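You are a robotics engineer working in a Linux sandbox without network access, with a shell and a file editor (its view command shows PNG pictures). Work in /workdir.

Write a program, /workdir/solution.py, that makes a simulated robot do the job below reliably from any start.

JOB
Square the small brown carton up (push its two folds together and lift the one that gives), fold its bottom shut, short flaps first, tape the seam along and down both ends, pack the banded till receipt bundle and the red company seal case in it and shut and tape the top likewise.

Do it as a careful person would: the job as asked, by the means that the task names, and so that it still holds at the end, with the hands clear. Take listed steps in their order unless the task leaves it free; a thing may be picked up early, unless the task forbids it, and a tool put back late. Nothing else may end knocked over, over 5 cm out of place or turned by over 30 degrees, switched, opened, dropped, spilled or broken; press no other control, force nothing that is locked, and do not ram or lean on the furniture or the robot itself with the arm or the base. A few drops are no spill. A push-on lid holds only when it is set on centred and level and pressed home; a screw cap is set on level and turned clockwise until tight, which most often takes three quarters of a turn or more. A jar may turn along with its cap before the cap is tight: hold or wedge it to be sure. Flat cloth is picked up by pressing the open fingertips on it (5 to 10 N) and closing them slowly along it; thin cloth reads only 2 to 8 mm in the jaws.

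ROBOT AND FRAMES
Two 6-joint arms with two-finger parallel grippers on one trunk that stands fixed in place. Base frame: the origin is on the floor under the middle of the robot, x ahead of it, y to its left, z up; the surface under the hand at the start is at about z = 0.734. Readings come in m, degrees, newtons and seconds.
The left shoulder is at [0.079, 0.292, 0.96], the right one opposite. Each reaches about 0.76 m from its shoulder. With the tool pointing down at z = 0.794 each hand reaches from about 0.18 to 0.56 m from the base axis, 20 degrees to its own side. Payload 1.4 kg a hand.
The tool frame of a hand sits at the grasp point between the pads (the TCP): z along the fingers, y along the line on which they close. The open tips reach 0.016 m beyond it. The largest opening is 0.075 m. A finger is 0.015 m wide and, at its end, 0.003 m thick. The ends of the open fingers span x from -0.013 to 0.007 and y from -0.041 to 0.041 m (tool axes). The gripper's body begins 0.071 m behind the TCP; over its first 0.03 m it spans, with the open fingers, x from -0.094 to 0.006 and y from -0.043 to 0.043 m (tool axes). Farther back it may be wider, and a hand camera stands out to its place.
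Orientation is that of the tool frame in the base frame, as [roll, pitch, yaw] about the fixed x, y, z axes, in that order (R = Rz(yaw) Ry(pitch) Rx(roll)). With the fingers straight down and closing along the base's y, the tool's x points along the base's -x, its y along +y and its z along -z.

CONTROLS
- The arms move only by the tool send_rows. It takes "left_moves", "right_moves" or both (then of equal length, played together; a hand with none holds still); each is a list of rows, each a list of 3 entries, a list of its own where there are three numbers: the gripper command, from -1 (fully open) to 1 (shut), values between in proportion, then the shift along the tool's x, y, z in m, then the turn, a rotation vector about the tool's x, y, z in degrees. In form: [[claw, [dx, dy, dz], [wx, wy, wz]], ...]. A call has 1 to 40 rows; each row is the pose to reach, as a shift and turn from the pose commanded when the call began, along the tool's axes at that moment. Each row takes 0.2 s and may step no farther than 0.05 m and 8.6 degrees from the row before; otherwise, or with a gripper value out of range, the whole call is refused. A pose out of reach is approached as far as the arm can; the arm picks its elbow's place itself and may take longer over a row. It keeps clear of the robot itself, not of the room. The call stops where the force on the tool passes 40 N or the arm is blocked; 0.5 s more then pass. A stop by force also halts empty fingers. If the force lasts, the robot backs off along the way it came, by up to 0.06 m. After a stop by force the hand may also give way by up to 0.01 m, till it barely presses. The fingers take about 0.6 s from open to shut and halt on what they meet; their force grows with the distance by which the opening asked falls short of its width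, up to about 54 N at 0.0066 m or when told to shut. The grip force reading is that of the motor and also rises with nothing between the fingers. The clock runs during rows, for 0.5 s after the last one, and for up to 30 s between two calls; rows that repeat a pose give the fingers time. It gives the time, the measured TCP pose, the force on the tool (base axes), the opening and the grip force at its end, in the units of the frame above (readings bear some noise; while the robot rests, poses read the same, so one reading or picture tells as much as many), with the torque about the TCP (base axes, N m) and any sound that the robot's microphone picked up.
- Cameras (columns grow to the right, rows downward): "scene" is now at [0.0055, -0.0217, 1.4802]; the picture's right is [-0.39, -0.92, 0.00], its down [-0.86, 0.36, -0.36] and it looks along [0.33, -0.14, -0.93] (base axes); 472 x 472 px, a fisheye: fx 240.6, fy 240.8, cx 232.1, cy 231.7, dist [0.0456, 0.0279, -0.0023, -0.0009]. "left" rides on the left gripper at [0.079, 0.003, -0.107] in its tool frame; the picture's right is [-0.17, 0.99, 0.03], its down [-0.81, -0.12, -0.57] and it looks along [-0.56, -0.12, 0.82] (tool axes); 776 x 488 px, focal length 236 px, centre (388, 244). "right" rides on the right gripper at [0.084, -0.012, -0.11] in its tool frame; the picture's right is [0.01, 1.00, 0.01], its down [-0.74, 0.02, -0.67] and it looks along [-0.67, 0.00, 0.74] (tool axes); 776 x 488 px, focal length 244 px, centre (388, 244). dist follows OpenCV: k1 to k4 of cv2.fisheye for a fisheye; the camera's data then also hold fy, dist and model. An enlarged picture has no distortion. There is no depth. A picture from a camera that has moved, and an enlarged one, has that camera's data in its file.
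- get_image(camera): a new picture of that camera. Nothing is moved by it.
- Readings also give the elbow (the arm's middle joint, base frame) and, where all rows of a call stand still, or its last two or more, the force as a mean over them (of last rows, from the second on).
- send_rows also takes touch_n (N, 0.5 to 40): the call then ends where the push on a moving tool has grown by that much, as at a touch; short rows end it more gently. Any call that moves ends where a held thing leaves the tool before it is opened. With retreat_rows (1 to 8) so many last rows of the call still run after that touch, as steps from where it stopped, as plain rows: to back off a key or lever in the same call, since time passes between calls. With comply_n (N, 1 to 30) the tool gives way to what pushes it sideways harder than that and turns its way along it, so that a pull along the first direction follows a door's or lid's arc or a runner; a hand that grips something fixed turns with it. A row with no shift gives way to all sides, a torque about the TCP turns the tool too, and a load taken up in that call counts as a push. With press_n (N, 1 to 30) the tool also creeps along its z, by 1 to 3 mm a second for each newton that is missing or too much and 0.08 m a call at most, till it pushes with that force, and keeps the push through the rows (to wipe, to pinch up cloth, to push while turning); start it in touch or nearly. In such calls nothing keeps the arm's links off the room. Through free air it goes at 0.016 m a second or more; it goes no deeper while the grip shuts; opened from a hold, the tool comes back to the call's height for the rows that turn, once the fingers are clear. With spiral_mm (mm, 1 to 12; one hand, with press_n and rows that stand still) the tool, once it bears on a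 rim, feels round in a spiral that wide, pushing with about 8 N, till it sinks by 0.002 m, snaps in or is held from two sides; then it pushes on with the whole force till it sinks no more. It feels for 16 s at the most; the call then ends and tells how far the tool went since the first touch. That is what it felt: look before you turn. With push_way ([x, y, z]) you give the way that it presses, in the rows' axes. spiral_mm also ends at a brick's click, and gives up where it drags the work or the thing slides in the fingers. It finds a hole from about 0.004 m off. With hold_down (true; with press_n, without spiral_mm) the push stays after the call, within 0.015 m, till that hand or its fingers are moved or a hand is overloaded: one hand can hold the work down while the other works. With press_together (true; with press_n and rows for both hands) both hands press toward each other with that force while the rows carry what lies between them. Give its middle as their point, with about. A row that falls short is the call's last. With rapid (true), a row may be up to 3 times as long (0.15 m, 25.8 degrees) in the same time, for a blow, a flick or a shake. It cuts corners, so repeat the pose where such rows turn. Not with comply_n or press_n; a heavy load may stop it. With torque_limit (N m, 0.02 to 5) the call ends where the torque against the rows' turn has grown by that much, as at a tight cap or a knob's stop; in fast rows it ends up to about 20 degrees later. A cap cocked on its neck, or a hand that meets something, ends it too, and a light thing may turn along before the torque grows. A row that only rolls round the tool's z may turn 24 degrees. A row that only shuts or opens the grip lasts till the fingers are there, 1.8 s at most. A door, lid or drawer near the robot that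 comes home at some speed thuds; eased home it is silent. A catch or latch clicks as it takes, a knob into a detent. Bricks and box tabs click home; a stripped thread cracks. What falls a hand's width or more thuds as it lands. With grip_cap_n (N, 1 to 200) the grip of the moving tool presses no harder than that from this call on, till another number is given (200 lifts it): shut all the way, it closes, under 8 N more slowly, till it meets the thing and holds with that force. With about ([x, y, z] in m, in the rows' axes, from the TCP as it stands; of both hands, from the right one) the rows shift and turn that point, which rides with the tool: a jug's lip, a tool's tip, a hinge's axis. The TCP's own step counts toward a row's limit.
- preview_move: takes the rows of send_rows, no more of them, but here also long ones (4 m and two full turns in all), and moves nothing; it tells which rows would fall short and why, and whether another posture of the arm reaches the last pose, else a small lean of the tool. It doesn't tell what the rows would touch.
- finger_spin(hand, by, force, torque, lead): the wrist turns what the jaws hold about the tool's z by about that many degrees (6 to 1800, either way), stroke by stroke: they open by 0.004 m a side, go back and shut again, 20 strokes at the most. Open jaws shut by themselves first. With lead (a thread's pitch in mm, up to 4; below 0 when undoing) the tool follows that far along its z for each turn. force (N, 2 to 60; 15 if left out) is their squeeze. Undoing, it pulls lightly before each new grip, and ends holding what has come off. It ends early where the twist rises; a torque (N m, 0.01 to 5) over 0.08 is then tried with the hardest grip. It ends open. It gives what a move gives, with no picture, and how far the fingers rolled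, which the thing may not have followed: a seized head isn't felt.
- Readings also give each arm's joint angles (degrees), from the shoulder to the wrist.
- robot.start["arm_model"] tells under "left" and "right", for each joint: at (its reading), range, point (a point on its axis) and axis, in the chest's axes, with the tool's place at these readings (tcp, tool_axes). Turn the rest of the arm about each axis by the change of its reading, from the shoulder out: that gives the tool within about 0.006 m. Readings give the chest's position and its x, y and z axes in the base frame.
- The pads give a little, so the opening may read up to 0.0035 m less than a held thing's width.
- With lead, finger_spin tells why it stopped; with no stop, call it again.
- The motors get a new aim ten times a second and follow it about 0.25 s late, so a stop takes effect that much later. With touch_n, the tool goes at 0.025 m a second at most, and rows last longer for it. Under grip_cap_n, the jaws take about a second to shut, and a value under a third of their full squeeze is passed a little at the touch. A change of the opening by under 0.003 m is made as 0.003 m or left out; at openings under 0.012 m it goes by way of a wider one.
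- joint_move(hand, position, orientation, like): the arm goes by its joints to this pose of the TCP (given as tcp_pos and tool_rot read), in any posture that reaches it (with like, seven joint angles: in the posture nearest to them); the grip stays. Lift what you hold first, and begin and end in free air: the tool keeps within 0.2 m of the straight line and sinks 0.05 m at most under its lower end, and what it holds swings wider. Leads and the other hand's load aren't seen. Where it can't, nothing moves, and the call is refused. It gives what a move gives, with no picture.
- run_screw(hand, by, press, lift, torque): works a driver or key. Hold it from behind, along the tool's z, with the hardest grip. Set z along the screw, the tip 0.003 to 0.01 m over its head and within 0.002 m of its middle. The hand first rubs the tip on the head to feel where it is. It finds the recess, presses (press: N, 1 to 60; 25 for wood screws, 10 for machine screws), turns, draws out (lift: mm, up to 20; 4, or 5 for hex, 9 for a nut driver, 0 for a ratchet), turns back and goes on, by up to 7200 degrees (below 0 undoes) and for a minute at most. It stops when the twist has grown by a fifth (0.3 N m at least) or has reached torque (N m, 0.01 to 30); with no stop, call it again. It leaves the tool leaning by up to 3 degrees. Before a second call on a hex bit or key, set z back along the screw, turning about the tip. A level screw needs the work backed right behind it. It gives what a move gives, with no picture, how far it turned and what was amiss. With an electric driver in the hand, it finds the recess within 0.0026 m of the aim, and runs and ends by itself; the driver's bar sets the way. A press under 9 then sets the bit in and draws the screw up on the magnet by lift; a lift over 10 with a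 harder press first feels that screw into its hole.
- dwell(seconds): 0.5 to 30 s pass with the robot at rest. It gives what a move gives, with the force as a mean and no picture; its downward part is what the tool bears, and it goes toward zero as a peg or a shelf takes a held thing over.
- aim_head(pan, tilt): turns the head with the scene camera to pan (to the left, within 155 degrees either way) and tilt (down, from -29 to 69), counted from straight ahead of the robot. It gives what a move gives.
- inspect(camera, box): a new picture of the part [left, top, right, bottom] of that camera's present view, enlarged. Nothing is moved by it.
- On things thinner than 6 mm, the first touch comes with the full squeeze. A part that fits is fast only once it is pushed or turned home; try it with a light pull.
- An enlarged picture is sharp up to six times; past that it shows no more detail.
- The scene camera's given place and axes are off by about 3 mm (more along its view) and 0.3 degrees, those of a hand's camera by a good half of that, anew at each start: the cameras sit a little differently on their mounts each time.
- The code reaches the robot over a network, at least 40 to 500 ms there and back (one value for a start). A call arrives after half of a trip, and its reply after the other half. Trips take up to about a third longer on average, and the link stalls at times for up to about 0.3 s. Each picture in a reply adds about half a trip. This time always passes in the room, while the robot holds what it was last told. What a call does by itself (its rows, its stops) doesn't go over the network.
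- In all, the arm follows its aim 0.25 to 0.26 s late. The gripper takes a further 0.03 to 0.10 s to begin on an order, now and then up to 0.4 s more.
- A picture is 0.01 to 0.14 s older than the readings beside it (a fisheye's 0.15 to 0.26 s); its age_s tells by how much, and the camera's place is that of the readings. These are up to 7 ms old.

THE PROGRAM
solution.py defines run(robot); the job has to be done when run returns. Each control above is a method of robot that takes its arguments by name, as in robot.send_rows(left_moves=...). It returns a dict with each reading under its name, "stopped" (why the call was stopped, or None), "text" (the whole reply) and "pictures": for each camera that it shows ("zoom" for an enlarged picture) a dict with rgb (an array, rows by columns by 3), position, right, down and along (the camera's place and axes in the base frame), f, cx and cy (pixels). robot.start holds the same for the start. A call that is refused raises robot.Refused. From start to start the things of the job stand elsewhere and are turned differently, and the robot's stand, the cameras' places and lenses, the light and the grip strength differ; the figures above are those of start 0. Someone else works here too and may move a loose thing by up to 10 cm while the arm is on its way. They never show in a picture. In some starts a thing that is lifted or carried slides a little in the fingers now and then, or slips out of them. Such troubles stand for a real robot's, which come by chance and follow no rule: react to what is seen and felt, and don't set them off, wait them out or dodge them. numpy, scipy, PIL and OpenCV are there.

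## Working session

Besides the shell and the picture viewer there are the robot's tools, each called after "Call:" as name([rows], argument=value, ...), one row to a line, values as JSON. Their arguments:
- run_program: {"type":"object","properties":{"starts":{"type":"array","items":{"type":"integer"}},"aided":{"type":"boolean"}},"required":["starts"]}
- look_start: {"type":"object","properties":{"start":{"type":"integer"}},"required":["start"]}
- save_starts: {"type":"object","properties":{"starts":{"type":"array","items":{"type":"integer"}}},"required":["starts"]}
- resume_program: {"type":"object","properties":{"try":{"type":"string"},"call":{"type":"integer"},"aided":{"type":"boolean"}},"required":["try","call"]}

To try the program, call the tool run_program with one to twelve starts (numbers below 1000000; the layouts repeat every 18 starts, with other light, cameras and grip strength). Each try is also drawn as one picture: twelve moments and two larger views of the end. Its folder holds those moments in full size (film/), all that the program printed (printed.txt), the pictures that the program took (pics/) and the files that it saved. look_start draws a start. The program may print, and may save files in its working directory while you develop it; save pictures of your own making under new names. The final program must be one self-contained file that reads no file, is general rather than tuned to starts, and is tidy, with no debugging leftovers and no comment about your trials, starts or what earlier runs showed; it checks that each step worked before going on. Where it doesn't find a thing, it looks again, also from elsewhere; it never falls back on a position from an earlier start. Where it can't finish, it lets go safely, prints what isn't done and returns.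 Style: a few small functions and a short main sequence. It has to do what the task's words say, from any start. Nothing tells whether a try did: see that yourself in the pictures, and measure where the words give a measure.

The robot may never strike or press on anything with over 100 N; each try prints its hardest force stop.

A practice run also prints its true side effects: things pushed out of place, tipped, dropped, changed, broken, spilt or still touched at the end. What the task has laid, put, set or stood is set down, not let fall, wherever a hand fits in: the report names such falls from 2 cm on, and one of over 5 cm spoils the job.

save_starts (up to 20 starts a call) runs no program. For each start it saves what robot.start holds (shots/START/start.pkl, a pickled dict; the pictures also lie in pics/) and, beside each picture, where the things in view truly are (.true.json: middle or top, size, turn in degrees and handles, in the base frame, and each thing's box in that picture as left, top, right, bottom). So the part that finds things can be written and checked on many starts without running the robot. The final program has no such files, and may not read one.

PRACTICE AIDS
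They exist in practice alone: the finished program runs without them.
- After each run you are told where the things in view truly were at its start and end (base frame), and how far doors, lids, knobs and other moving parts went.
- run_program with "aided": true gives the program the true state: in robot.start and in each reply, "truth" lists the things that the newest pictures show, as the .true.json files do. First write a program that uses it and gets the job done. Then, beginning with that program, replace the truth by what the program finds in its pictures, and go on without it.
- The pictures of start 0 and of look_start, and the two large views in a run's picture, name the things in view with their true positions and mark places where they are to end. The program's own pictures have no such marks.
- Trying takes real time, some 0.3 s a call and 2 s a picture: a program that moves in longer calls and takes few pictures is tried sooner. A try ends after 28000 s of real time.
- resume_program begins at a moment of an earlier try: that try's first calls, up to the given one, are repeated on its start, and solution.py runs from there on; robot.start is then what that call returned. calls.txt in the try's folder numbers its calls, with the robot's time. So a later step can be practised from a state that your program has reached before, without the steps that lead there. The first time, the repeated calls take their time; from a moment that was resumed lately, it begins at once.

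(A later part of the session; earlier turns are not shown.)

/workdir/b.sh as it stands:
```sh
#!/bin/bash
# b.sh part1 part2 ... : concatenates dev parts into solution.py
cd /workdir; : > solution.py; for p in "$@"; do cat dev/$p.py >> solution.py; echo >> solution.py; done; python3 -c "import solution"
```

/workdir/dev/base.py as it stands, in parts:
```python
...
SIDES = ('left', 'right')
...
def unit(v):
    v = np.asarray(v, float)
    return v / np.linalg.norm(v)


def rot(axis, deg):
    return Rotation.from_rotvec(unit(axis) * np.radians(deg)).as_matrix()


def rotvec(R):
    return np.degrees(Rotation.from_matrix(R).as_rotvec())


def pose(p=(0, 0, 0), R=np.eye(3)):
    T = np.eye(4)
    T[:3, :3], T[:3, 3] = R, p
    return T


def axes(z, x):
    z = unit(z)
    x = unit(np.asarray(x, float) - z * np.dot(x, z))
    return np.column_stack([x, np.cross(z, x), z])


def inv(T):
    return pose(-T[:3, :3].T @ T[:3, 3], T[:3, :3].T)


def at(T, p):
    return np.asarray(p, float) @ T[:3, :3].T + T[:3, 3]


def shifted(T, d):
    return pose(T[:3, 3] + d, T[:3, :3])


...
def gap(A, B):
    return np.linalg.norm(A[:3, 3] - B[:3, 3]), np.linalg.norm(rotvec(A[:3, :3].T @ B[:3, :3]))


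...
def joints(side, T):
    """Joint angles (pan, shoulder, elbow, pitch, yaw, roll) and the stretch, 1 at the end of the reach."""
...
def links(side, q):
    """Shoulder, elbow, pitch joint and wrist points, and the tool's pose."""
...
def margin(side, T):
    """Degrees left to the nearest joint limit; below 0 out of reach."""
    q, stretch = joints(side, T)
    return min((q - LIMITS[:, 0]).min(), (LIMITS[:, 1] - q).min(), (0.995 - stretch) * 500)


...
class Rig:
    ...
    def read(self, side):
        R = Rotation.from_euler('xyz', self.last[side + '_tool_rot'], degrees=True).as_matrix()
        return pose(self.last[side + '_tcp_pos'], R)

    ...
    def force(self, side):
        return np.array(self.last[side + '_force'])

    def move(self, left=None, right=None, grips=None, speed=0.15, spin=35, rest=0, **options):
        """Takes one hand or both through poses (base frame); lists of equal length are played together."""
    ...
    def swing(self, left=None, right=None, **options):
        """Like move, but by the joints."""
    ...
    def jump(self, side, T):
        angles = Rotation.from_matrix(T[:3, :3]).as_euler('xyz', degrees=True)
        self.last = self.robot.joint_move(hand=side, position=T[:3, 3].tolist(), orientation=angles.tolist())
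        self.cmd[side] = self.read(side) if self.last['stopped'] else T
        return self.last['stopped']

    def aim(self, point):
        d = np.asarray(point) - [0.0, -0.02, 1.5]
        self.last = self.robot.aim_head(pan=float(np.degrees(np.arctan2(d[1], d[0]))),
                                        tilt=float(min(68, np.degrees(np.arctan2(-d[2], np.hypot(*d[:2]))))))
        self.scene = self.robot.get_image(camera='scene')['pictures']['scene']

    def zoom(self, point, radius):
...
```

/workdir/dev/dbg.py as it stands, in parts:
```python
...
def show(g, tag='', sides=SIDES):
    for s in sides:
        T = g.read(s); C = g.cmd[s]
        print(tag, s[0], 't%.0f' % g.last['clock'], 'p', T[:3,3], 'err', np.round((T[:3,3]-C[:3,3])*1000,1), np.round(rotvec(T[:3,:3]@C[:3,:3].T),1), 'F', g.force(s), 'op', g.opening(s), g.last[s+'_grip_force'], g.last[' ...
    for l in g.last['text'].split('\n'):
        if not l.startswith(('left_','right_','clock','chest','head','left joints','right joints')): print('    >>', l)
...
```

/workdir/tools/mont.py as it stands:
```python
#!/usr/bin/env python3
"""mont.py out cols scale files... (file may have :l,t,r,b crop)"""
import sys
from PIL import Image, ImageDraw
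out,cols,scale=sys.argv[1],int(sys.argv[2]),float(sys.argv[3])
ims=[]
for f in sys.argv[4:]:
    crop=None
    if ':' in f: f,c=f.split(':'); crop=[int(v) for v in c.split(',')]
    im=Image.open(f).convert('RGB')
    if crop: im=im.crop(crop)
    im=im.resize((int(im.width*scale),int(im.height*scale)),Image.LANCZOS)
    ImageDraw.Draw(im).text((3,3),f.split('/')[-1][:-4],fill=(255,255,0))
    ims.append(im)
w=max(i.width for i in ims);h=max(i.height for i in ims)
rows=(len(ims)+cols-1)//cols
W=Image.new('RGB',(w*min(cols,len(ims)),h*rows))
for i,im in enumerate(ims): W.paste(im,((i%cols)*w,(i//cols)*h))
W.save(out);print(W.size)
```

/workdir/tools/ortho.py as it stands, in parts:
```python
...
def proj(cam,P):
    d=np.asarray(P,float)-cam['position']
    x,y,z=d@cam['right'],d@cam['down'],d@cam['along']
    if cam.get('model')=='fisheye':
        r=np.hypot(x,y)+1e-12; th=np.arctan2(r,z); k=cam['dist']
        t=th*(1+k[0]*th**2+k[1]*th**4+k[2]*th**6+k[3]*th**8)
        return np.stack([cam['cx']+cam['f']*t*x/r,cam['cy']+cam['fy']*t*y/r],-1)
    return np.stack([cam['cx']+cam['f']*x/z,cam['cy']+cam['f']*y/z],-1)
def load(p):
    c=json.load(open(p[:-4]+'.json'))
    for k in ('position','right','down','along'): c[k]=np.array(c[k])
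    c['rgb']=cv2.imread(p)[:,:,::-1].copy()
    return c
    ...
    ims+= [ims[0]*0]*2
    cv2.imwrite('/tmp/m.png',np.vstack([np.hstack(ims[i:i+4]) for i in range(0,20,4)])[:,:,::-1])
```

```bash
cd /workdir; ls runs/006_start12 runs/006_start12/film | tr '\n' ' '; cat > /tmp/g.py <<'E'
import sys,pickle,glob; sys.path+=['tools','dev']
from ortho import *; from base import *
log,T=pickle.load(open('runs/006_start12/log.pkl','rb'))
zs=sorted(glob.glob('runs/006_start12/pics/*zoom.png'))
def view(p,G,ax,off,x0,x1,y0,y1,s,step):
    c=load(p)
    Xg,Yg=np.meshgrid(np.arange(x0,x1,s),np.arange(y1,y0,-s))
    P=np.stack([Yg,Xg*0+off,Xg] if ax==0 else [Xg*0+off,Yg,Xg],-1)
    print('cam in tool',at(inv(G),c['position']))
    uv=proj(c,at(G,P)).astype(np.float32)
    o=cv2.remap(c['rgb'],uv[...,0],uv[...,1],cv2.INTER_CUBIC); o=(255*(o/255.)**0.55).astype(np.uint8); o2=o.copy()
    for x in np.arange(x0,x1,step):
        cv2.line(o2,(int((x-x0)/s),0),(int((x-x0)/s),2000),(255,0,0),1); cv2.putText(o,'%d'%round(x*1000),(int((x-x0)/s),12),0,0.35,(0,0,255))
    for y in np.arange(y0,y1,step):
        cv2.line(o2,(0,int((y1-y)/s)),(2000,int((y1-y)/s)),(255,0,0),1); cv2.putText(o,'%d'%round(y*1000),(0,int((y1-y)/s)),0,0.35,(0,0,255))
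    return cv2.addWeighted(o,0.75,o2,0.25,0)
a=view(zs[0],log[0][1],0,0,-0.3,0.04,-0.12,0.14,0.00045,0.02)
b=view(zs[1],log[1][1],1,0,-0.3,0.04,-0.12,0.14,0.00045,0.02)
c=view(zs[2],log[2][1],1,0,-0.14,0.03,-0.06,0.07,0.000225,0.01)
d=cv2.resize(cv2.imread(sorted(glob.glob('runs/006_start12/film/*'))[-1])[:,:,::-1],(a.shape[0],a.shape[0]))
d=np.pad(d,((0,0),(0,a.shape[1]-d.shape[1]),(0,0)))
cv2.imwrite('/tmp/m.png',np.vstack([np.hstack([a,b]),np.hstack([c,d])])[:,:,::-1])
E
python3 /tmp/g.py
```

```text
runs/006_start12: calls.txt film film.png log.pkl pics printed.txt solution.py  runs/006_start12/film: 00_0s.png 01_16s.png 02_30s.png 03_54s.png 04_68s.png 05_88s.png 06_104s.png 07_124s.png 08_143s.png 09_174s.png 10_196s.png 11_230s.png cam in tool [ 4.41594067e-04  5.87904954e-01 -1.29278965e-02]
cam in tool [-0.63793789  0.02641125  0.00186216]
cam in tool [-0.63851296  0.00620881  0.00272393]
```

View /tmp/m.png

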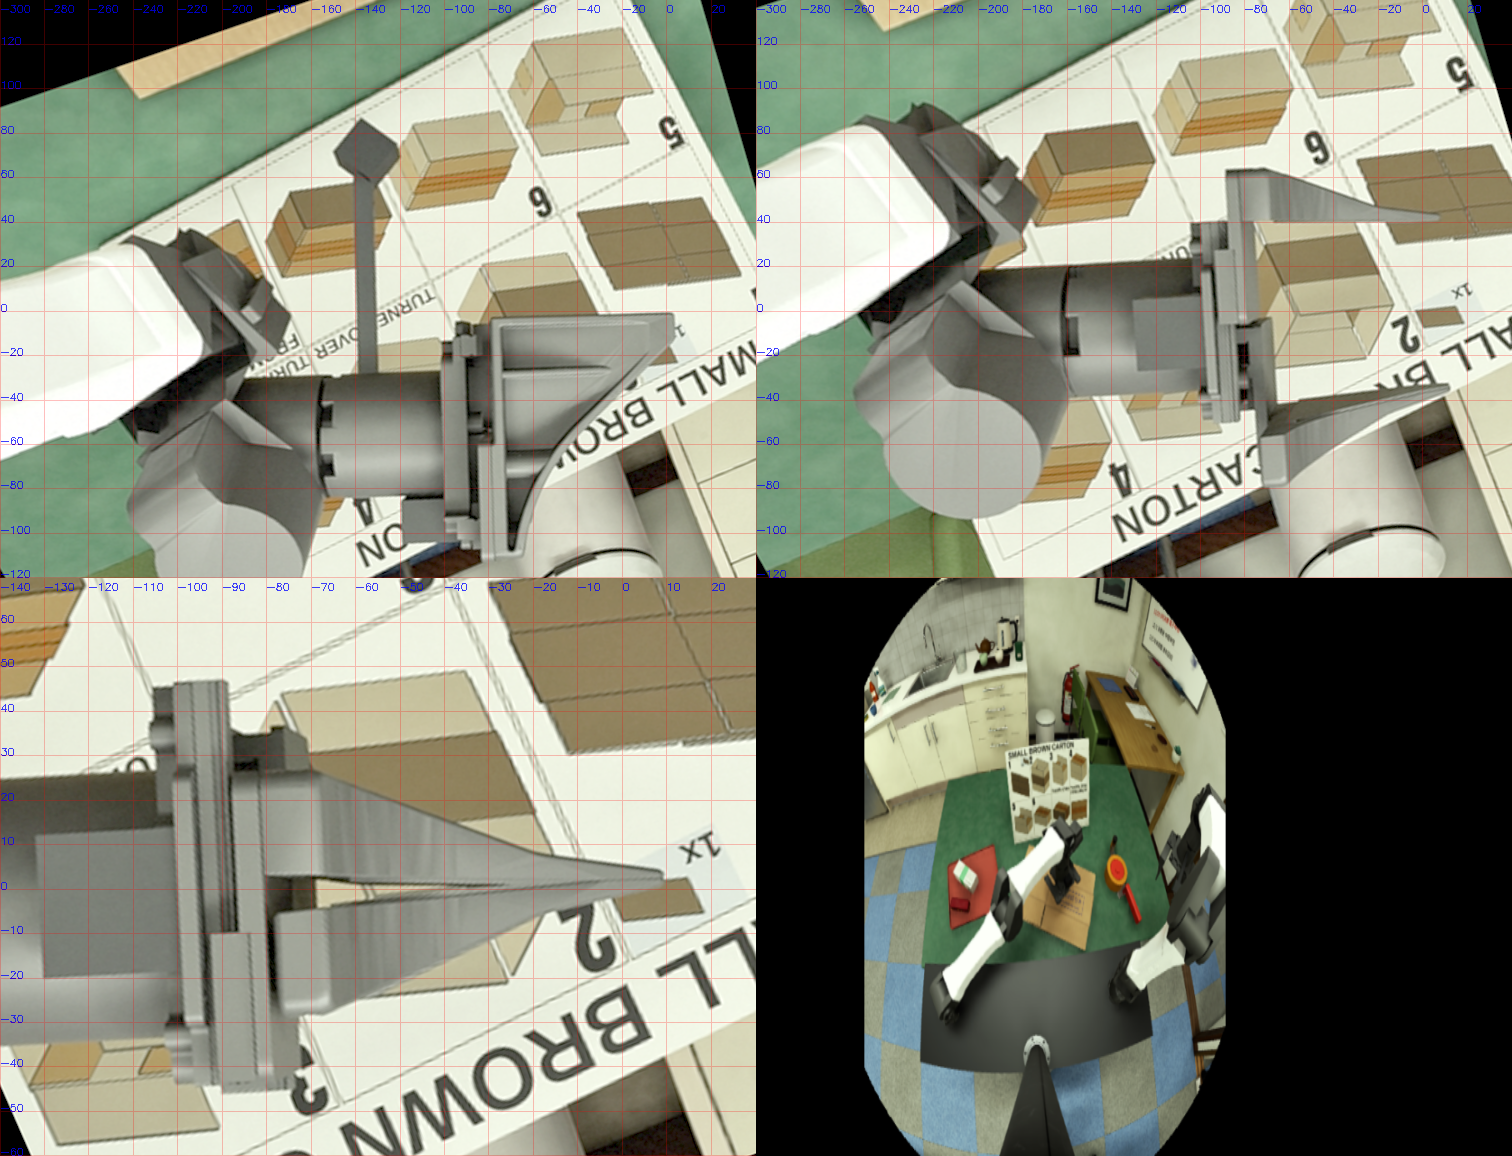

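```bash
cd /workdir; cat > /tmp/g.py <<'E'
import sys,pickle,glob; sys.path+=['tools','dev']
from ortho import *; from base import *
np.set_printoptions(precision=1,suppress=True,linewidth=200,formatter={'float':lambda x:'%5.1f'%x})
log,T=pickle.load(open('runs/006_start12/log.pkl','rb'))
for l in log[3:]:
    s,q0,q1,r1,r2,ja,F=l
    q=joints(s,r2)[0]
    print(s[0],q1.round().astype(int),np.sign(q1-q0).astype(int),q-q1,'%.1f'%(gap(r1,r2)[0]*1000))
E
python3 /tmp/g.py
```

```text
r [  2  15 123  29  34  53] [-1 -1  1  1 -1  1] [  0.6   1.4  -0.3  -1.3   1.0  -0.6] 2.7
r [ 65  -3 150   2 -34 -31] [ 1 -1  1 -1 -1 -1] [ -0.4   0.8  -1.2   1.8   1.2   1.2] 3.7
r [ 76  53  72  81 -43 -44] [ 1  1 -1  1 -1 -1] [ -1.3  -6.3   8.2  -7.9   2.1   2.1] 0.5
r [  67   16  126   32  -34 -106] [-1 -1  1 -1  1 -1] [ -0.2  -1.5   5.1  -7.2   0.1   2.7] 7.2
r [ 16  -5 133  29  15  84] [-1 -1  1 -1  1  1] [ -4.9   0.2   6.9  -8.3   5.3  -1.6] 2.6
r [  52   21  104   52  -15 -108] [ 1  1 -1  1 -1 -1] [ -2.6  -6.3  10.0  -9.5   3.8   1.3] 0.9
r [ 56   4 144  -1 -25 -30] [ 1 -1  1 -1 -1  1] [ -2.0   0.2   5.5  -8.9   2.7   1.6] 3.0
r [ 67   9 140  10 -35 -64] [ 1  1 -1  1 -1 -1] [ -1.1  -2.1   6.2  -9.1   1.9   3.2] 0.9
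r [ 74  56  82  73 -45 -88] [ 1  1 -1  1 -1 -1] [ -1.3  -4.7   5.5  -7.1   2.5   2.0] 1.7
r [ 69  30 103  48 -42  -2] [-1 -1  1 -1  1  1] [ -0.6  -2.9   5.8  -6.7   0.2   0.4] 1.7
r [ -9  26 112  50  44  86] [-1 -1  1  1  1  1] [ -4.0   3.5   3.1  -5.4   4.1  -5.6] 2.8
r [ 66  25 101  55 -31 -66] [ 1 -1 -1  1 -1 -1] [ -1.7  -3.5   8.4  -8.1   2.9   1.8] 2.3
r [25 34 82 67  3 95] [-1  1 -1  1  1  1] [ -3.3  -5.1  10.2  -8.9   4.0  -2.8] 0.8
r [ 75  29 105  56 -42 -73] [ 1 -1  1 -1 -1 -1] [ -1.1  -2.2   5.2  -6.3   1.9   2.8] 2.5
r [-7 46 82 70 46  4] [-1  1 -1  1  1  1] [ -3.1   1.8   4.7  -3.6   3.9  -5.9] 3.9
r [ 39   9 116  35  -4 -20] [ 1 -1  1 -1 -1 -1] [ -3.9  -3.3   7.7  -7.9   5.1   1.3] 3.8
r [ 42   1 119  40 -14  59] [ 1 -1  1  1 -1  1] [ -3.9  -4.4   8.2  -9.1   4.6  -0.6] 0.7
r [ 55  25  89  66 -28  79] [ 1  1 -1  1 -1  1] [ -2.7  -8.0  11.7  -9.6   3.5  -0.7] 3.4
r [ 4 47 78 64 38  6] [-1  1 -1 -1  1 -1] [ -3.1  -1.4   7.8  -7.1   4.2  -1.8] 2.7
r [  56   20  111   45  -21 -105] [ 1 -1  1 -1 -1 -1] [ -2.4  -3.0   6.4  -7.5   3.6   1.5] 2.7
r [ 69   6 164 -26 -37 -82] [ 1 -1  1 -1 -1  1] [ -3.9   5.9  -8.8   7.1   5.4  -3.4] 2.1
r [ 64  23 105  52 -29 -77] [-1  1 -1  1  1  1] [ -1.0   9.3 -11.4   4.9   1.0  -3.8] 9.6
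l [-14  41  88  51 -45 -79] [-1  1 -1 -1 -1 -1] [  0.1  -1.1   0.9   0.9   1.4   0.7] 3.6
l [-56  35  70  62  13 -25] [-1 -1 -1  1  1  1] [  0.1   1.8   1.0  -0.5  -1.1  -0.6] 3.4
l [-31  -1 147 -10 -19 -66] [ 1 -1  1 -1 -1 -1] [ -0.4   1.1  -0.7   1.1   1.0   0.8] 12.2
l [-70   7 148 -19  27  65] [-1  1  1 -1  1  1] [ 24.5  -5.5  -1.1   6.2 -29.1 -82.4] 0.8
l [-72  18 115  21  31  35] [-1  1 -1  1  1 -1] [ 42.8  -5.9  15.4 -15.4 -55.2 -54.8] 5.2
l [-59  41  76  51  10  59] [ 1  1 -1  1 -1  1] [ 40.6  -2.1  43.5 -58.4 -63.8 -55.1] 1.0
l [-21  23 130  -3 -36 -92] [ 1 -1  1 -1 -1 -1] [ -1.2  35.7   8.1 -92.1  -4.8 -13.3] 1.4
l [-62  50  50  79  15  98] [-1  1 -1  1  1  1] [ -5.6 -24.1  60.0 -56.8  -0.4  -8.1] 1.7
l [-61   0 158 -26  12  96] [ 1 -1  1 -1 -1 -1] [ -8.3  26.5 -18.1 -10.6   5.2  -7.0] 4.6
l [-40  12 130   5 -20 107] [ 1  1 -1  1 -1  1] [-10.9  17.5 -10.3 -14.3   5.5 -11.4] 5.4
l [-81  36  94  41  45  27] [-1  1 -1  1  1 -1] [  2.8  18.0 -24.4   0.6  -9.9   7.5] 1.9
l [-36  38  78  49 -23  24] [ 1  1 -1  1 -1 -1] [ -4.8  39.6 -58.4  21.3  -3.9  -1.7] 2.7
l [-30  33  89  41 -32  41] [ 1 -1  1 -1 -1  1] [ -6.6  31.8 -35.7   9.1  -4.0  -5.2] 2.1
l [-71  44  63  68  31  -2] [-1  1 -1  1  1 -1] [ 18.9  33.6 -46.0   8.6 -40.6  23.5] 1.9
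l [-31  32  89  46 -32  73] [ 1 -1  1 -1 -1  1] [-20.7  45.5 -71.5  31.2  22.1 -51.3] 0.1
l [-68  30  84  55  30 -67] [-1 -1 -1  1  1 -1] [ 16.1  47.5 -66.3  21.8 -40.1  89.0] 0.5
l [-64  49  59  66  31 -60] [ 1  1 -1  1  1  1] [  6.9  34.5 -45.6   6.8 -34.5  82.0] 0.1
l [-67   7 128  14  21  95] [-1 -1  1 -1 -1  1] [ 15.9  73.3 -109.7  61.1 -35.8   4.5] 1.4
l [-71  23 122   4  30  62] [-1  1 -1 -1  1 -1] [ 18.9  59.8 -108.3  70.9 -40.1  25.2] 0.3
l [-78  47  88  38  46  46] [-1  1 -1  1  1 -1] [ 26.1  35.8 -72.3  36.0 -55.9  41.0] 1.0
l [ -61   47   56   75   24 -105] [ 1  1 -1  1 -1 -1] [  8.2  35.1 -39.8  -1.3 -33.7 190.8] 0.0
l [-75  47  79  49  37  55] [-1 -1  1 -1  1  1] [ 22.0  33.7 -58.9  24.1 -47.4  40.0] 0.2
```

```bash
cd /workdir; cat > dev/e2.py <<'E'
import pickle
def run(robot):
    g=Rig(robot); log=[]
    rng=np.random.default_rng(2)
    mid=np.array([0.396,-0.075,0.74])
    park={s:links(s,[sg*50,0,100,75,0,0])[1] for s,sg in zip(SIDES,(1,-1))}
    g.swing(left=park['left'],right=park['right'],speed=0.22)
    g.aim([0.4,-0.05,0.8]); g.zoom(mid,0.25)
    def rec(s): return dict(T=g.read(s),F=g.force(s),M=np.array(g.last[s+'_torque']),t=g.last['clock'])
    def odd():
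        for l in g.last['text'].split('\n'):
            if not l.startswith(('left_','right_','clock','chest','head','left joints','right joints')): print('    >>', l)
    print(robot.preview_move(right_moves=[[-1,[-0.5,0,0],[0,0,0]]])['text'])
    print(robot.preview_move(right_moves=[[-1,[0,0,0],[0,0,170]]])['text'])
    for s in ('right','left'):
        n=0
        while n<20:
            z=unit([rng.uniform(-0.3,1.2),rng.uniform(-1.2,1.2),-1]); R=axes(z,rng.normal(size=3))
            look=R@unit([-0.3,0,1])
            if look[2]>-0.6: continue
            campos=mid-look*rng.uniform(0.26,0.34)
            P=pose(campos-R@[0.08,0,-0.11],R)
            if margin(s,P)<6 or P[2,3]<0.82: continue
            q0,q1=joints(s,g.cmd[s])[0],joints(s,P)[0]
            if abs(q1[0])>55 or q1[2]>135: continue
            if min(links(s,q0+(q1-q0)*t)[1][2,3] for t in np.linspace(0,1,20))<0.82: continue
            n+=1
            g.swing(**{s:P},speed=0.22,spin=42); odd()
            rs=[rec(s)]
            for d in ([0.5,1,3,8] if n<4 else [1]):
                g.last=robot.dwell(seconds=d); rs.append(rec(s))
            robot.get_image(camera=s)
            log.append((s,q0,q1,rs))
        g.swing(**{s:park[s]},speed=0.22)
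    pickle.dump(log,open('log.pkl','wb'))
    P=pose([0.25,-0.35,0.80],axes(-Z,-X))
    g.swing(right=P,rest=3); show(g,'over',['right'])
    g.move(right=shifted(P,-0.07*Z),touch_n=4); show(g,'touch',['right']); print(g.last['right_torque'])
    g.move(right=g.cmd['right'],rest=3); show(g,'stay',['right']); print(g.last['right_torque'])
    g.move(right=P,rest=3); show(g,'up',['right']); print(g.last['right_torque'])
    g.jump('right',P); show(g,'jump',['right']); print(g.last['right_torque'])
E
./b.sh base dbg e2
```

```text
(no output)
```

Call:
run_program(starts=[12,30])

```text
start 12: the program ran to its end; ended at 317 s after 151 calls; force stops 0; side effects: none; picture: runs/007_start12/film.png
truly, at the start (base frame, m): small brown carton middle [0.396, 0.0, 0.738], turned -90.0 degrees; banded till receipt bundle middle [0.459, 0.316, 0.761], turned 58.0 degrees; small brown carton inside top [0.352, 0.0, 0.815], turned -90.0 degrees; red company seal case middle [0.366, 0.337, 0.755], turned 81.0 degrees; red tape gun middle [0.381, -0.451, 0.765], turned 17.0 degrees; small brown carton right wall middle [0.397, -0.18, 0.741], turned to 2.0 degrees (shut 90.0, open 0.0); small brown carton right bottom flap middle [0.312, -0.18, 0.741], turned to -0.0 degrees (shut 90.0, open 0.0); small brown carton right top flap middle [0.482, -0.18, 0.741], turned to -0.0 degrees (shut 90.0, open 0.0); small brown carton back wall middle [0.397, -0.15, 0.747], turned to 178.0 degrees (shut 90.0, open 0.0); small brown carton back bottom flap middle [0.308, -0.15, 0.747], turned to 0.0 degrees (shut 90.0, open 0.0); small brown carton back top flap middle [0.486, -0.149, 0.747], turned to 0.0 degrees (shut 90.0, open 0.0); outgoing goods tray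 middle [0.437, 0.282, 0.742], turned 104.0 degrees
truly, at the end (base frame, m): small brown carton middle [0.396, 0.0, 0.738], turned -90.0 degrees; banded till receipt bundle middle [0.459, 0.316, 0.761], turned 58.0 degrees; small brown carton inside top [0.352, 0.0, 0.815], turned -90.0 degrees; red company seal case middle [0.366, 0.337, 0.755], turned 81.0 degrees; red tape gun middle [0.381, -0.451, 0.765], turned 17.0 degrees; small brown carton right bottom flap middle [0.312, -0.18, 0.741], turned to -0.0 degrees (shut 90.0, open 0.0); small brown carton back bottom flap middle [0.308, -0.15, 0.747], turned to 0.0 degrees (shut 90.0, open 0.0); small brown carton back wall middle [0.397, -0.15, 0.747], turned to 178.0 degrees (shut 90.0, open 0.0); small brown carton right top flap middle [0.482, -0.18, 0.741], turned to -0.0 degrees (shut 90.0, open 0.0); small brown carton back top flap middle [0.486, -0.149, 0.747], turned to 0.0 degrees (shut 90.0, open 0.0); small brown carton front bottom flap middle [0.308, 0.0, 0.738], turned to 0.0 degrees (shut 90.0, open 0.0); small brown carton left bottom flap middle [0.311, 0.03, 0.745], turned to 0.0 degrees (shut 90.0, open 0.0); outgoing goods tray middle [0.437, 0.282, 0.742], turned 104.0 degrees; small brown carton left wall middle [0.396, 0.03, 0.745], turned to 2.0 degrees (shut 90.0, open 0.0); small brown carton front top flap middle [0.485, 0.0, 0.738], turned to 0.0 degrees (shut 90.0, open 0.0); small brown carton left top flap middle [0.481, 0.031, 0.745], turned to 0.0 degrees (shut 90.0, open 0.0)
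truly, parts that move: small brown carton right wall turns from 90 (shut) to 0 (open) degrees: 2 at the start, 2 to 2 on the way, 2 at the end; small brown carton right bottom flap turns from 90 (shut) to 0 (open) degrees: -0 at the start, -0 to -0 on the way, -0 at the end; small brown carton right top flap turns from 90 (shut) to 0 (open) degrees: -0 at the start, -0 to -0 on the way, -0 at the end; small brown carton back wall turns from 90 (shut) to 0 (open) degrees: 178 at the start, 178 to 178 on the way, 178 at the end; small brown carton back bottom flap turns from 90 (shut) to 0 (open) degrees: 0 at the start, 0 to 0 on the way, 0 at the end; small brown carton back top flap turns from 90 (shut) to 0 (open) degrees: 0 at the start, 0 to 0 on the way, 0 at the end; small brown carton front bottom flap turns from 90 (shut) to 0 (open) degrees: 0 at the start, 0 to 0 on the way, 0 at the end; small brown carton left bottom flap turns from 90 (shut) to 0 (open) degrees: 0 at the start, 0 to 0 on the way, 0 at the end
right hand would fall short: row 1 (row 1: joint 4 at its end (1 is at the shoulder); short by 0.361 m and 0.0 degrees; no clear posture reaches the last pose from here)
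right hand would fall short: row 1 (row 1: joint 6 at its end (1 is at the shoulder); short by 0.001 m and 42.0 degrees; no clear posture reaches the last pose from here)
over r t310 p [ 0.2528 -0.349   0.8041] err [2.8 1.  4.1] [ 0.7 -0.5 -1.4] F [ 0.2 -0.9  3.7] op 0.0752 0.1 
touch r t313 p [ 0.2556 -0.3496  0.7582] err [ 5.6  0.4 28.2] [ 0.7 -0.6 -1.3] F [ 0.9 -2.   3. ] op 0.0752 0.0 
    >> right hand out of reach, approached as far as the arm can: row 3 (row 3: the arm would meet the robot's body; short by 0.023 m and 0.0 degrees)
[0.12, 0.05, -0.08]
stay r t314 p [ 0.2558 -0.3497  0.7582] err [ 5.8  0.3 28.2] [ 0.7 -0.7 -1.3] F [ 0.7 -1.3  4.1] op 0.0752 0.1 
[0.07, 0.06, -0.11]
up r t316 p [ 0.2453 -0.3468  0.8185] err [-4.7  3.2 18.5] [ 1.1  1.1 -1.2] F [ 0.3 -1.2 -3.5] op 0.0752 0.0 
[0.06, -0.09, -0.06]
jump r t317 p [ 0.2515 -0.3487  0.8051] err [1.5 1.3 5.1] [ 0.8 -0.  -1.2] F [ 1.4 -0.8  3.1] op 0.0752 0.1 
[0.06, 0.02, -0.06]

start 30: the program ran to its end; ended at 317 s after 151 calls; force stops 0; side effects: none; picture: runs/007_start30/film.png
truly, at the start (base frame, m): small brown carton middle [0.396, 0.0, 0.738], turned -90.0 degrees; banded till receipt bundle middle [0.459, 0.316, 0.761], turned 58.0 degrees; small brown carton inside top [0.352, 0.0, 0.815], turned -90.0 degrees; red company seal case middle [0.366, 0.337, 0.755], turned 81.0 degrees; small brown carton left bottom flap middle [0.311, 0.03, 0.745], turned to 0.0 degrees (shut 90.0, open 0.0); small brown carton front bottom flap middle [0.308, 0.0, 0.738], turned to 0.0 degrees (shut 90.0, open 0.0); small brown carton back bottom flap middle [0.308, -0.15, 0.747], turned to 0.0 degrees (shut 90.0, open 0.0); outgoing goods tray middle [0.437, 0.282, 0.742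], turned 104.0 degrees; small brown carton left wall middle [0.396, 0.03, 0.745], turned to 2.0 degrees (shut 90.0, open 0.0); small brown carton back wall middle [0.397, -0.15, 0.747], turned to 178.0 degrees (shut 90.0, open 0.0); small brown carton left top flap middle [0.481, 0.031, 0.745], turned to 0.0 degrees (shut 90.0, open 0.0); small brown carton front top flap middle [0.485, 0.0, 0.738], turned to 0.0 degrees (shut 90.0, open 0.0); small brown carton back top flap middle [0.486, -0.149, 0.747], turned to 0.0 degrees (shut 90.0, open 0.0)
truly, at the end (base frame, m): small brown carton middle [0.396, 0.0, 0.738], turned -90.0 degrees; banded till receipt bundle middle [0.459, 0.316, 0.761], turned 58.0 degrees; small brown carton inside top [0.352, 0.0, 0.815], turned -90.0 degrees; red company seal case middle [0.366, 0.337, 0.755], turned 81.0 degrees; red tape gun middle [0.381, -0.451, 0.765], turned 17.0 degrees; small brown carton right bottom flap middle [0.312, -0.18, 0.741], turned to -0.0 degrees (shut 90.0, open 0.0); small brown carton back bottom flap middle [0.308, -0.15, 0.747], turned to 0.0 degrees (shut 90.0, open 0.0); small brown carton right wall middle [0.397, -0.18, 0.741], turned to 2.0 degrees (shut 90.0, open 0.0); small brown carton back wall middle [0.397, -0.15, 0.747], turned to 178.0 degrees (shut 90.0, open 0.0); small brown carton right top flap middle [0.482, -0.18, 0.741], turned to -0.0 degrees (shut 90.0, open 0.0); small brown carton back top flap middle [0.486, -0.149, 0.747], turned to 0.0 degrees (shut 90.0, open 0.0); small brown carton front bottom flap middle [0.308, 0.0, 0.738], turned to 0.0 degrees (shut 90.0, open 0.0); small brown carton left bottom flap middle [0.311, 0.03, 0.745], turned to 0.0 degrees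 (shut 90.0, open 0.0); outgoing goods tray middle [0.437, 0.282, 0.742], turned 104.0 degrees; small brown carton left wall middle [0.396, 0.03, 0.745], turned to 2.0 degrees (shut 90.0, open 0.0); small brown carton front top flap middle [0.485, 0.0, 0.738], turned to 0.0 degrees (shut 90.0, open 0.0)
truly, parts that move: small brown carton left bottom flap turns from 90 (shut) to 0 (open) degrees: 0 at the start, 0 to 0 on the way, 0 at the end; small brown carton front bottom flap turns from 90 (shut) to 0 (open) degrees: 0 at the start, 0 to 0 on the way, 0 at the end; small brown carton back bottom flap turns from 90 (shut) to 0 (open) degrees: 0 at the start, 0 to 0 on the way, 0 at the end; small brown carton left wall turns from 90 (shut) to 0 (open) degrees: 2 at the start, 2 to 2 on the way, 2 at the end; small brown carton back wall turns from 90 (shut) to 0 (open) degrees: 178 at the start, 178 to 178 on the way, 178 at the end; small brown carton left top flap turns from 90 (shut) to 0 (open) degrees: 0 at the start, 0 to 0 on the way, 0 at the end; small brown carton front top flap turns from 90 (shut) to 0 (open) degrees: 0 at the start, 0 to 0 on the way, 0 at the end; small brown carton back top flap turns from 90 (shut) to 0 (open) degrees: 0 at the start, 0 to 0 on the way, 0 at the end
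right hand would fall short: row 1 (row 1: joint 4 at its end (1 is at the shoulder); short by 0.361 m and 0.0 degrees; no clear posture reaches the last pose from here)
right hand would fall short: row 1 (row 1: joint 6 at its end (1 is at the shoulder); short by 0.001 m and 42.0 degrees; no clear posture reaches the last pose from here)
over r t310 p [ 0.251  -0.3489  0.8054] err [1.  1.1 5.4] [ 0.8 -0.6 -1.2] F [ 0.2 -1.2  3.2] op 0.075 0.0 
touch r t313 p [ 0.2537 -0.3487  0.7585] err [ 3.7  1.3 28.5] [ 0.7 -0.8 -1. ] F [-0.3 -1.9  2.9] op 0.075 0.1 
    >> right hand out of reach, approached as far as the arm can: row 3 (row 3: the arm would meet the robot's body; short by 0.024 m and 0.0 degrees)
[0.1, 0.07, -0.06]
stay r t314 p [ 0.254  -0.3487  0.7585] err [ 4.   1.3 28.5] [ 0.7 -0.9 -1. ] F [-0.2 -2.3  4.2] op 0.075 0.1 
[0.11, 0.06, -0.08]
up r t316 p [ 0.2431 -0.3459  0.8192] err [-6.9  4.1 19.2] [ 1.1  1.1 -1. ] F [-1.5 -1.6 -4.2] op 0.075 0.1 
[0.1, -0.07, -0.08]
jump r t317 p [ 0.2516 -0.3481  0.8052] err [1.6 1.9 5.2] [ 0.9 -0.  -1. ] F [ 0.2 -0.5  3.2] op 0.075 0.0 
[0.09, 0.1, -0.03]
```

```bash
cd /workdir; cat > /tmp/g.py <<'E'
import sys,pickle,glob; sys.path+=['tools','dev']
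from ortho import *; from base import *
np.set_printoptions(precision=1,suppress=True,linewidth=200,formatter={'float':lambda x:'%5.2f'%x})
def jac(s,q):
    T=links(s,q)[1];J=np.zeros((6,6))
    for i in range(6):
        U=links(s,q+np.eye(6)[i]*0.01)[1]
        J[:,i]=np.r_[(U[:3,3]-T[:3,3]),np.radians(rotvec(U[:3,:3]@T[:3,:3].T))]/np.radians(0.01)
    return J
for run in ('007_start12','007_start30'):
  log=pickle.load(open(f'runs/{run}/log.pkl','rb'))
  for side in SIDES:
    E=[];Tq=[];S=[];Q=[]
    for s,q0,q1,rs in log:
        if s!=side: continue
        if len(rs)>2 and run[-2:]=='12' and s=='right': print([round(gap(r['T'],rs[-1]['T'])[0]*1000,1) for r in rs])
        r=rs[-1]; q=joints(s,r['T'])[0]
        E.append(q-q1); Tq.append(jac(s,q).T@np.r_[r['F'],r['M']]); S.append(np.sign(q1-q0)*(abs(q1-q0)>4)); Q.append(q)
    E,Tq,S,Q=map(np.array,(E,Tq,S,Q))
    print(run,side)
    for j in range(6):
        A=np.c_[E[:,j],np.ones(len(E))]; k=np.linalg.lstsq(A,Tq[:,j],rcond=None)[0]
        print('  j',j+1,'K %.1f off %.2f res(deg) %.2f'%(k[0]*57.3,k[1],(A@k-Tq[:,j]).std()/abs(k[0])),' err+ %.2f(%.2f) err- %.2f(%.2f)'%(E[S[:,j]>0,j].mean(),E[S[:,j]>0,j].std(),E[S[:,j]<0,j].mean(),E[S[:,j]<0,j].std()))
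E
python3 /tmp/g.py; tools/mont.py /tmp/m.png 3 0.6 $(ls runs/007_start12/pics/*right.png | sed -n 2,7p)
```

```text
007_start12 left
  j 1 K 26.0 off -0.16 res(deg) 1.85  err+ -0.34(0.11) err- 0.32(0.20)
  j 2 K -19.1 off 0.62 res(deg) 2.95  err+ -1.23(0.38) err- 1.72(0.24)
  j 3 K 125.0 off 0.06 res(deg) 0.50  err+ -0.78(0.24) err- 1.21(0.38)
  j 4 K -93.5 off 0.40 res(deg) 0.89  err+ -0.77(0.37) err- 0.84(0.34)
  j 5 K 1.8 off 0.07 res(deg) 10.64  err+ -0.84(0.11) err- 1.15(0.17)
  j 6 K 10.7 off -0.04 res(deg) 1.39  err+ -0.66(0.18) err- 0.63(0.25)
[np.float64(1.7), np.float64(0.0), np.float64(0.0), np.float64(0.0), np.float64(0.0)]
[np.float64(4.0), np.float64(0.0), np.float64(0.0), np.float64(0.0), np.float64(0.0)]
[np.float64(6.2), np.float64(0.0), np.float64(0.0), np.float64(0.0), np.float64(0.0)]
007_start12 right
  j 1 K 66.3 off -0.05 res(deg) 0.77  err+ -0.47(0.07) err- 0.47(0.10)
  j 2 K -17.1 off 0.43 res(deg) 2.55  err+ -1.22(0.19) err- 1.47(0.24)
  j 3 K 134.5 off -0.12 res(deg) 0.28  err+ -0.88(0.11) err- 1.17(0.27)
  j 4 K -119.3 off 0.20 res(deg) 0.40  err+ -0.61(0.22) err- 0.75(0.15)
  j 5 K 1.8 off -0.12 res(deg) 6.59  err+ -1.09(0.23) err- 0.78(0.09)
  j 6 K 7.1 off -0.05 res(deg) 2.12  err+ -0.83(0.15) err- 0.88(0.14)
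007_start30 left
  j 1 K 12.8 off -0.07 res(deg) 3.71  err+ -0.41(0.12) err- 0.40(0.18)
  j 2 K -13.9 off 0.55 res(deg) 3.83  err+ -1.24(0.17) err- 1.63(0.28)
  j 3 K 141.6 off 0.24 res(deg) 0.47  err+ -0.80(0.18) err- 0.91(0.36)
  j 4 K -100.5 off 0.45 res(deg) 0.82  err+ -0.62(0.31) err- 0.83(0.14)
  j 5 K 3.5 off 0.07 res(deg) 5.07  err+ -0.92(0.09) err- 1.29(0.18)
  j 6 K 16.5 off -0.06 res(deg) 0.78  err+ -0.58(0.14) err- 0.60(0.16)
007_start30 right
  j 1 K 72.2 off -0.25 res(deg) 0.63  err+ -0.43(0.09) err- 0.52(0.09)
  j 2 K -17.1 off 0.39 res(deg) 2.50  err+ -1.22(0.15) err- 1.47(0.17)
  j 3 K 131.9 off -0.25 res(deg) 0.36  err+ -0.83(0.21) err- 1.15(0.18)
  j 4 K -122.6 off 0.33 res(deg) 0.42  err+ -0.50(0.21) err- 0.80(0.21)
  j 5 K -0.8 off -0.19 res(deg) 16.17  err+ -1.14(0.22) err- 0.84(0.14)
  j 6 K 6.5 off -0.07 res(deg) 2.40  err+ -0.79(0.16) err- 0.94(0.10)
(1395, 584)
```

View /tmp/m.png

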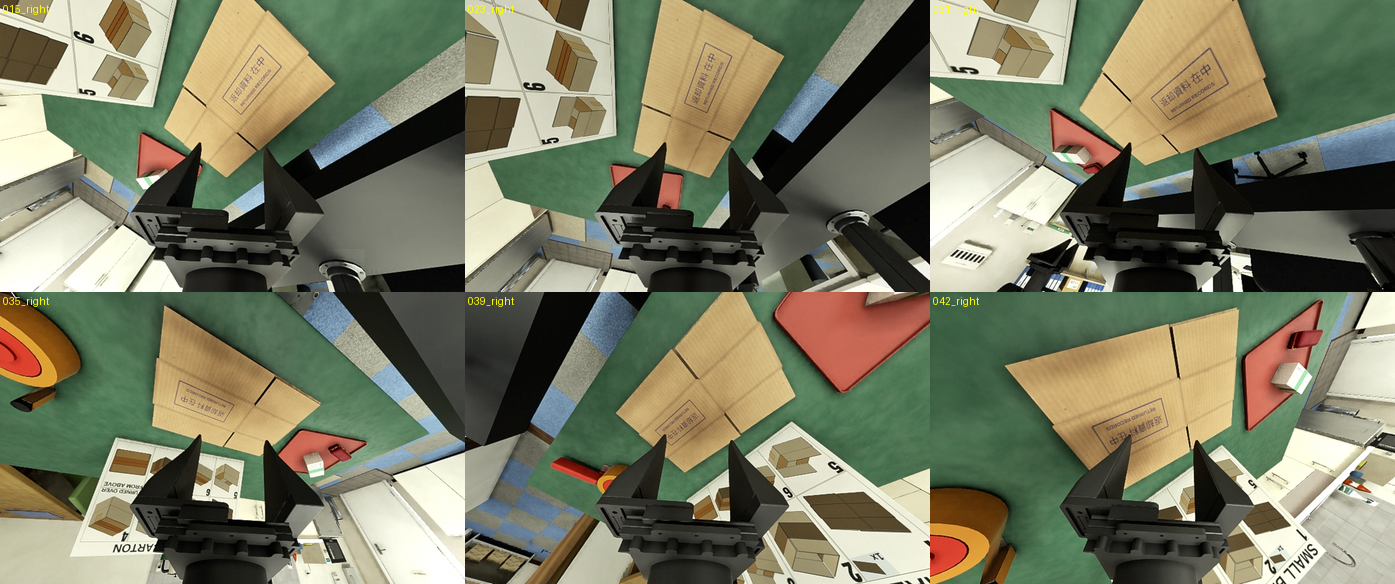

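```bash
cd /workdir; cat > /tmp/g.py <<'E'
import sys,pickle,glob; sys.path+=['tools','dev']
from ortho import *; from base import *
np.set_printoptions(precision=1,suppress=True,linewidth=200,formatter={'float':lambda x:'%5.1f'%x})
C=pose([0.3964,0.0003,0.736],rot(Z,-89.8))
V=[]
for u,z0,z1 in ((-0.102,0,0.008),(0.045,0.005,0.0128),(0.252,0.005,0.0128)):
    for v in (-0.1255,0.1255):
        for z in (z0,z1): V.append([u,v,z])
V=at(C,V)
def hulld(uv,P):
    h=cv2.convexHull(uv.astype(np.float32),returnPoints=False)[:,0]; a=uv[h]; b=np.roll(a,-1,0); n=(b-a)[:,::-1]*[1,-1]; n/=np.linalg.norm(n,axis=1)[:,None]+1e-9
    n*=np.sign(((a-uv.mean(0))*n).sum(1))[:,None]
    return (P@n.T-(a*n).sum(1)).max(1)
out={}
for run in ('007_start12','007_start30'):
  log=pickle.load(open(f'runs/{run}/log.pkl','rb'))
  pics=[p for s in ('right','left') for p in sorted(glob.glob(f'runs/{run}/pics/*{s}.png'))[1:]]
  res=[]
  for p,(s,q0,q1,rs) in zip(pics,log):
    c=load(p); T=rs[-1]['T']; im=cv2.GaussianBlur(c['rgb'],(3,3),0).astype(float)
    r,gg,b=im[...,0],im[...,1],im[...,2]
    green=(gg>r*1.08)&(gg>b*1.03)&(gg>35)
    cart=((r>gg)&(gg>b*1.15)&(gg>r*0.68)&(b>0.35*r)).astype(np.uint8)
    hm=np.zeros(r.shape,np.uint8); cv2.fillConvexPoly(hm,cv2.convexHull(proj(c,V).astype(np.int32)),1)
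    cart=cv2.morphologyEx(cart,cv2.MORPH_OPEN,np.ones((5,5)))
    n,lab=cv2.connectedComponents(cart); cart=(lab==np.bincount(lab[(hm>0)&(lab>0)]).argmax()).astype(np.uint8)
    e=(~green)&(cv2.dilate(green.astype(np.uint8),cv2.getStructuringElement(cv2.MORPH_CROSS,(3,3)))>0)&(cv2.dilate(cart,np.ones((5,5)))>0)
    P=np.argwhere(e)[:,::-1].astype(float)
    def cam(x):
        R=Rotation.from_rotvec(np.radians(x[3:])).as_matrix(); d=dict(c)
        d['position']=T[:3,3]+x[:3]/1000+R@(c['position']-T[:3,3])
        for k in ('right','down','along'): d[k]=R@c[k]
        return d
    f=least_squares(lambda x:np.r_[hulld(proj(cam(x),V),P),x*0.05],np.zeros(6),loss='soft_l1')
    f=least_squares(lambda x:np.r_[hulld(proj(cam(x),V),P),x*0.05],f.x,loss='cauchy')
    res.append((s,q0,q1,T,f.x))
    if len(res)%20<9 and len(res)%20>0: print(run[-2:],s[0],q1.round().astype(int),'base',f.x,'tool',T[:3,:3].T@f.x[:3],T[:3,:3].T@f.x[3:],'%.1f'%np.median(abs(f.fun)))
  out[run]=res
  for side in SIDES:
    R=[r for r in res if r[0]==side]
    B=np.array([r[4] for r in R]);Tt=np.array([np.r_[r[3][:3,:3].T@r[4][:3],r[3][:3,:3].T@r[4][3:]] for r in R])
    print(side,'base',B.mean(0),B.std(0),'tool',Tt.mean(0),Tt.std(0))
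pickle.dump(out,open('/tmp/pnp.pkl','wb'))
E
python3 /tmp/g.py
```

```text
12 r [ 48   7 110  50 -11 -75] base [ -0.5  -9.7 -12.5  -0.1   2.5   2.3] tool [  6.8   8.9  11.2] [ -2.0  -1.8  -2.1] 0.5
12 r [ 44  31  72  76  -7 -60] base [ -1.1  -7.7  -9.2   0.6   2.7   2.1] tool [  6.2   3.8   9.6] [ -2.2  -1.5  -2.3] 0.5
12 r [  26   10  112   46   15 -105] base [ -0.8   1.7  -8.7   0.9   2.8   2.3] tool [ -0.2   1.6   8.7] [ -1.7  -3.0  -1.3] 0.4
12 r [ 34   4 110  48  -1  13] base [  1.2  -9.4  -8.7   0.8   1.9   2.9] tool [  4.5  -9.7   7.2] [ -2.2   1.6  -2.3] 0.4
12 r [26 36 68 78  4 75] base [  2.0 -12.1  -2.7   2.5   2.3   2.1] tool [-10.5  -6.6   2.1] [  0.1   3.4  -2.2] 0.7
12 r [ 11  23 109  36  25  34] base [  1.1  -4.1  -2.5   2.1   1.0   2.2] tool [ -2.7  -4.2   0.6] [ -1.4   2.5  -1.4] 0.4
12 r [21 25 97 50 11 44] base [  1.7  -9.7  -3.9   2.2   1.6   2.1] tool [ -5.4  -9.0   1.5] [ -1.3   2.8  -1.5] 0.5
12 r [ 22   3 117  40  14   0] base [  0.7  -5.5  -6.5   1.1   1.2   2.3] tool [  3.3  -6.5   4.4] [ -2.1   1.1  -1.5] 0.4
12 l [-36  15 118  17 -13 -64] base [  4.9   4.1  -4.9   4.6   0.0  -1.9] tool [ -5.8   4.2   3.7] [ -4.0  -0.5   3.0] 0.4
12 l [ -27   26  109   28  -26 -111] base [ -9.7  -0.6  -8.9   3.7  -3.2  -2.1] tool [ -1.8  10.7   7.4] [  1.0  -3.8   3.6] 0.7
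12 l [-39  47  47  78 -14  20] base [  4.3  -2.4   0.9   3.7  -0.1  -2.1] tool [ -4.4   2.2  -0.3] [ -1.6   3.5   1.8] 0.6
12 l [-37  13 130  -1 -11 -57] base [  2.7   4.7  -6.7   4.3  -0.2  -1.9] tool [ -2.7   7.2   3.8] [ -3.6   0.3   3.1] 0.3
12 l [-47  12 116  19  -2   4] base [  6.3   3.9  -4.7   4.3  -0.4  -1.9] tool [  1.7   7.4   4.4] [ -1.7   3.1   3.1] 0.3
12 l [-41  56  41  77 -15  34] base [  1.0  -1.5   0.5   3.8  -0.9  -2.5] tool [ -1.8   0.5  -0.1] [ -1.2   3.8   2.4] 0.7
12 l [-19  36  86  49 -42  17] base [  0.8  -0.1   1.1   2.3  -0.6  -1.9] tool [ -1.0  -0.2  -0.9] [ -1.6   2.2   1.5] 0.5
12 l [-28  55  44  79 -32  28] base [  3.6   4.1   2.9   2.2  -0.6  -1.5] tool [  0.1   3.3  -5.2] [ -1.3   2.1   1.1] 0.6
left base [  3.6   1.3  -2.1   3.7  -0.3  -2.2] [  3.9   3.3   3.1   0.8   0.9   0.4] tool [ -0.1   3.6   1.9  -1.0   1.2   2.5] [  3.5   4.3   2.8   2.3   2.4   0.9]
right base [  1.2  -4.8  -5.1   1.7   1.3   1.9] [  2.0   4.4   3.8   1.0   1.1   0.5] tool [ -0.3  -1.3   4.0  -1.7   0.5  -1.6] [  4.3   5.8   4.3   1.1   2.1   0.4]
30 r [ 48   7 110  50 -11 -75] base [ -3.1 -14.0 -13.4   0.3   2.1   1.9] tool [  9.2  13.3  11.0] [ -1.5  -1.9  -1.5] 0.4
30 r [ 44  31  72  76  -7 -60] base [ -4.4 -12.0  -8.8   1.0   2.3   1.8] tool [  9.4   8.0   9.3] [ -1.7  -1.7  -1.9] 0.5
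30 r [  26   10  112   46   15 -105] base [ -0.3  -0.1  -4.9   0.0   2.4   2.6] tool [  0.7   1.4   4.6] [ -2.1  -2.2  -1.8] 0.4
30 r [ 34   4 110  48  -1  13] base [ -2.5  -2.5  -9.2   0.2   1.6   2.2] tool [  5.6  -1.9   7.9] [ -1.3   1.5  -1.8] 0.5
30 r [26 36 68 78  4 75] base [  2.2  -8.2  -2.1   2.2   2.0   1.9] tool [ -7.7  -3.8   1.7] [  0.2   2.9  -1.9] 0.5
30 r [ 11  23 109  36  25  34] base [ -0.6  -3.7  -2.1   2.1   0.5   2.1] tool [ -0.9  -4.2   0.3] [ -1.7   2.0  -1.6] 0.6
30 r [21 25 97 50 11 44] base [ -1.2  -9.6  -4.2   2.2   0.7   1.9] tool [ -2.7 -10.1   1.7] [ -1.7   1.9  -1.6] 0.5
30 r [ 22   3 117  40  14   0] base [ -1.3   0.5  -6.4   0.7   1.2   2.1] tool [  3.1  -0.4   5.8] [ -1.6   1.2  -1.4] 0.4
30 l [-36  15 118  17 -13 -64] base [  4.8   3.6  -8.7   4.4   0.4  -2.0] tool [ -5.3   5.9   7.0] [ -4.0  -0.0   2.8] 0.4
30 l [ -27   26  109   28  -26 -111] base [ -7.5  -2.0 -11.2   3.2  -2.1  -2.1] tool [ -2.1   8.7  10.3] [  0.1  -3.1   3.1] 0.6
30 l [-39  47  47  78 -14  20] base [  5.3  -1.9  -3.5   4.0   0.1  -2.2] tool [ -3.6   4.2   3.7] [ -1.5   3.8   1.9] 0.7
30 l [-37  13 130  -1 -11 -57] base [  2.9   4.3 -10.5   4.3   0.2  -2.0] tool [ -2.1   9.1   7.0] [ -3.7   0.7   3.0] 0.4
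30 l [-47  12 116  19  -2   4] base [  8.3   9.0  -7.7   4.4   0.1  -2.0] tool [  5.4  12.3   5.5] [ -1.3   3.5   3.0] 0.4
30 l [-41  56  41  77 -15  34] base [  0.4   1.9  -2.8   3.9  -1.2  -2.5] tool [  2.3   1.2   2.2] [ -1.5   3.8   2.5] 0.8
30 l [-19  36  86  49 -42  17] base [  3.3  -0.6  -2.8   2.7   0.2  -2.1] tool [ -2.0   3.3   2.1] [ -1.3   2.9   1.1] 0.6
30 l [-28  55  44  79 -32  28] base [  4.4  -0.4  -1.7   2.8  -0.2  -1.7] tool [ -2.5   4.0   0.7] [ -1.3   2.8   0.9] 0.6
left base [  4.4   0.5  -5.7   3.8  -0.0  -2.2] [  4.4   4.2   2.8   0.8   0.8   0.3] tool [  0.4   5.3   5.5  -1.0   1.6   2.4] [  3.5   4.4   2.7   2.3   2.4   0.9]
right base [  1.1  -3.8  -5.4   1.7   1.3   1.8] [  8.2   5.3   5.9   1.5   1.2   0.9] tool [  0.5   1.6   4.6  -1.6   0.4  -1.5] [  9.4   6.4   4.7   1.5   2.2   0.6]
```

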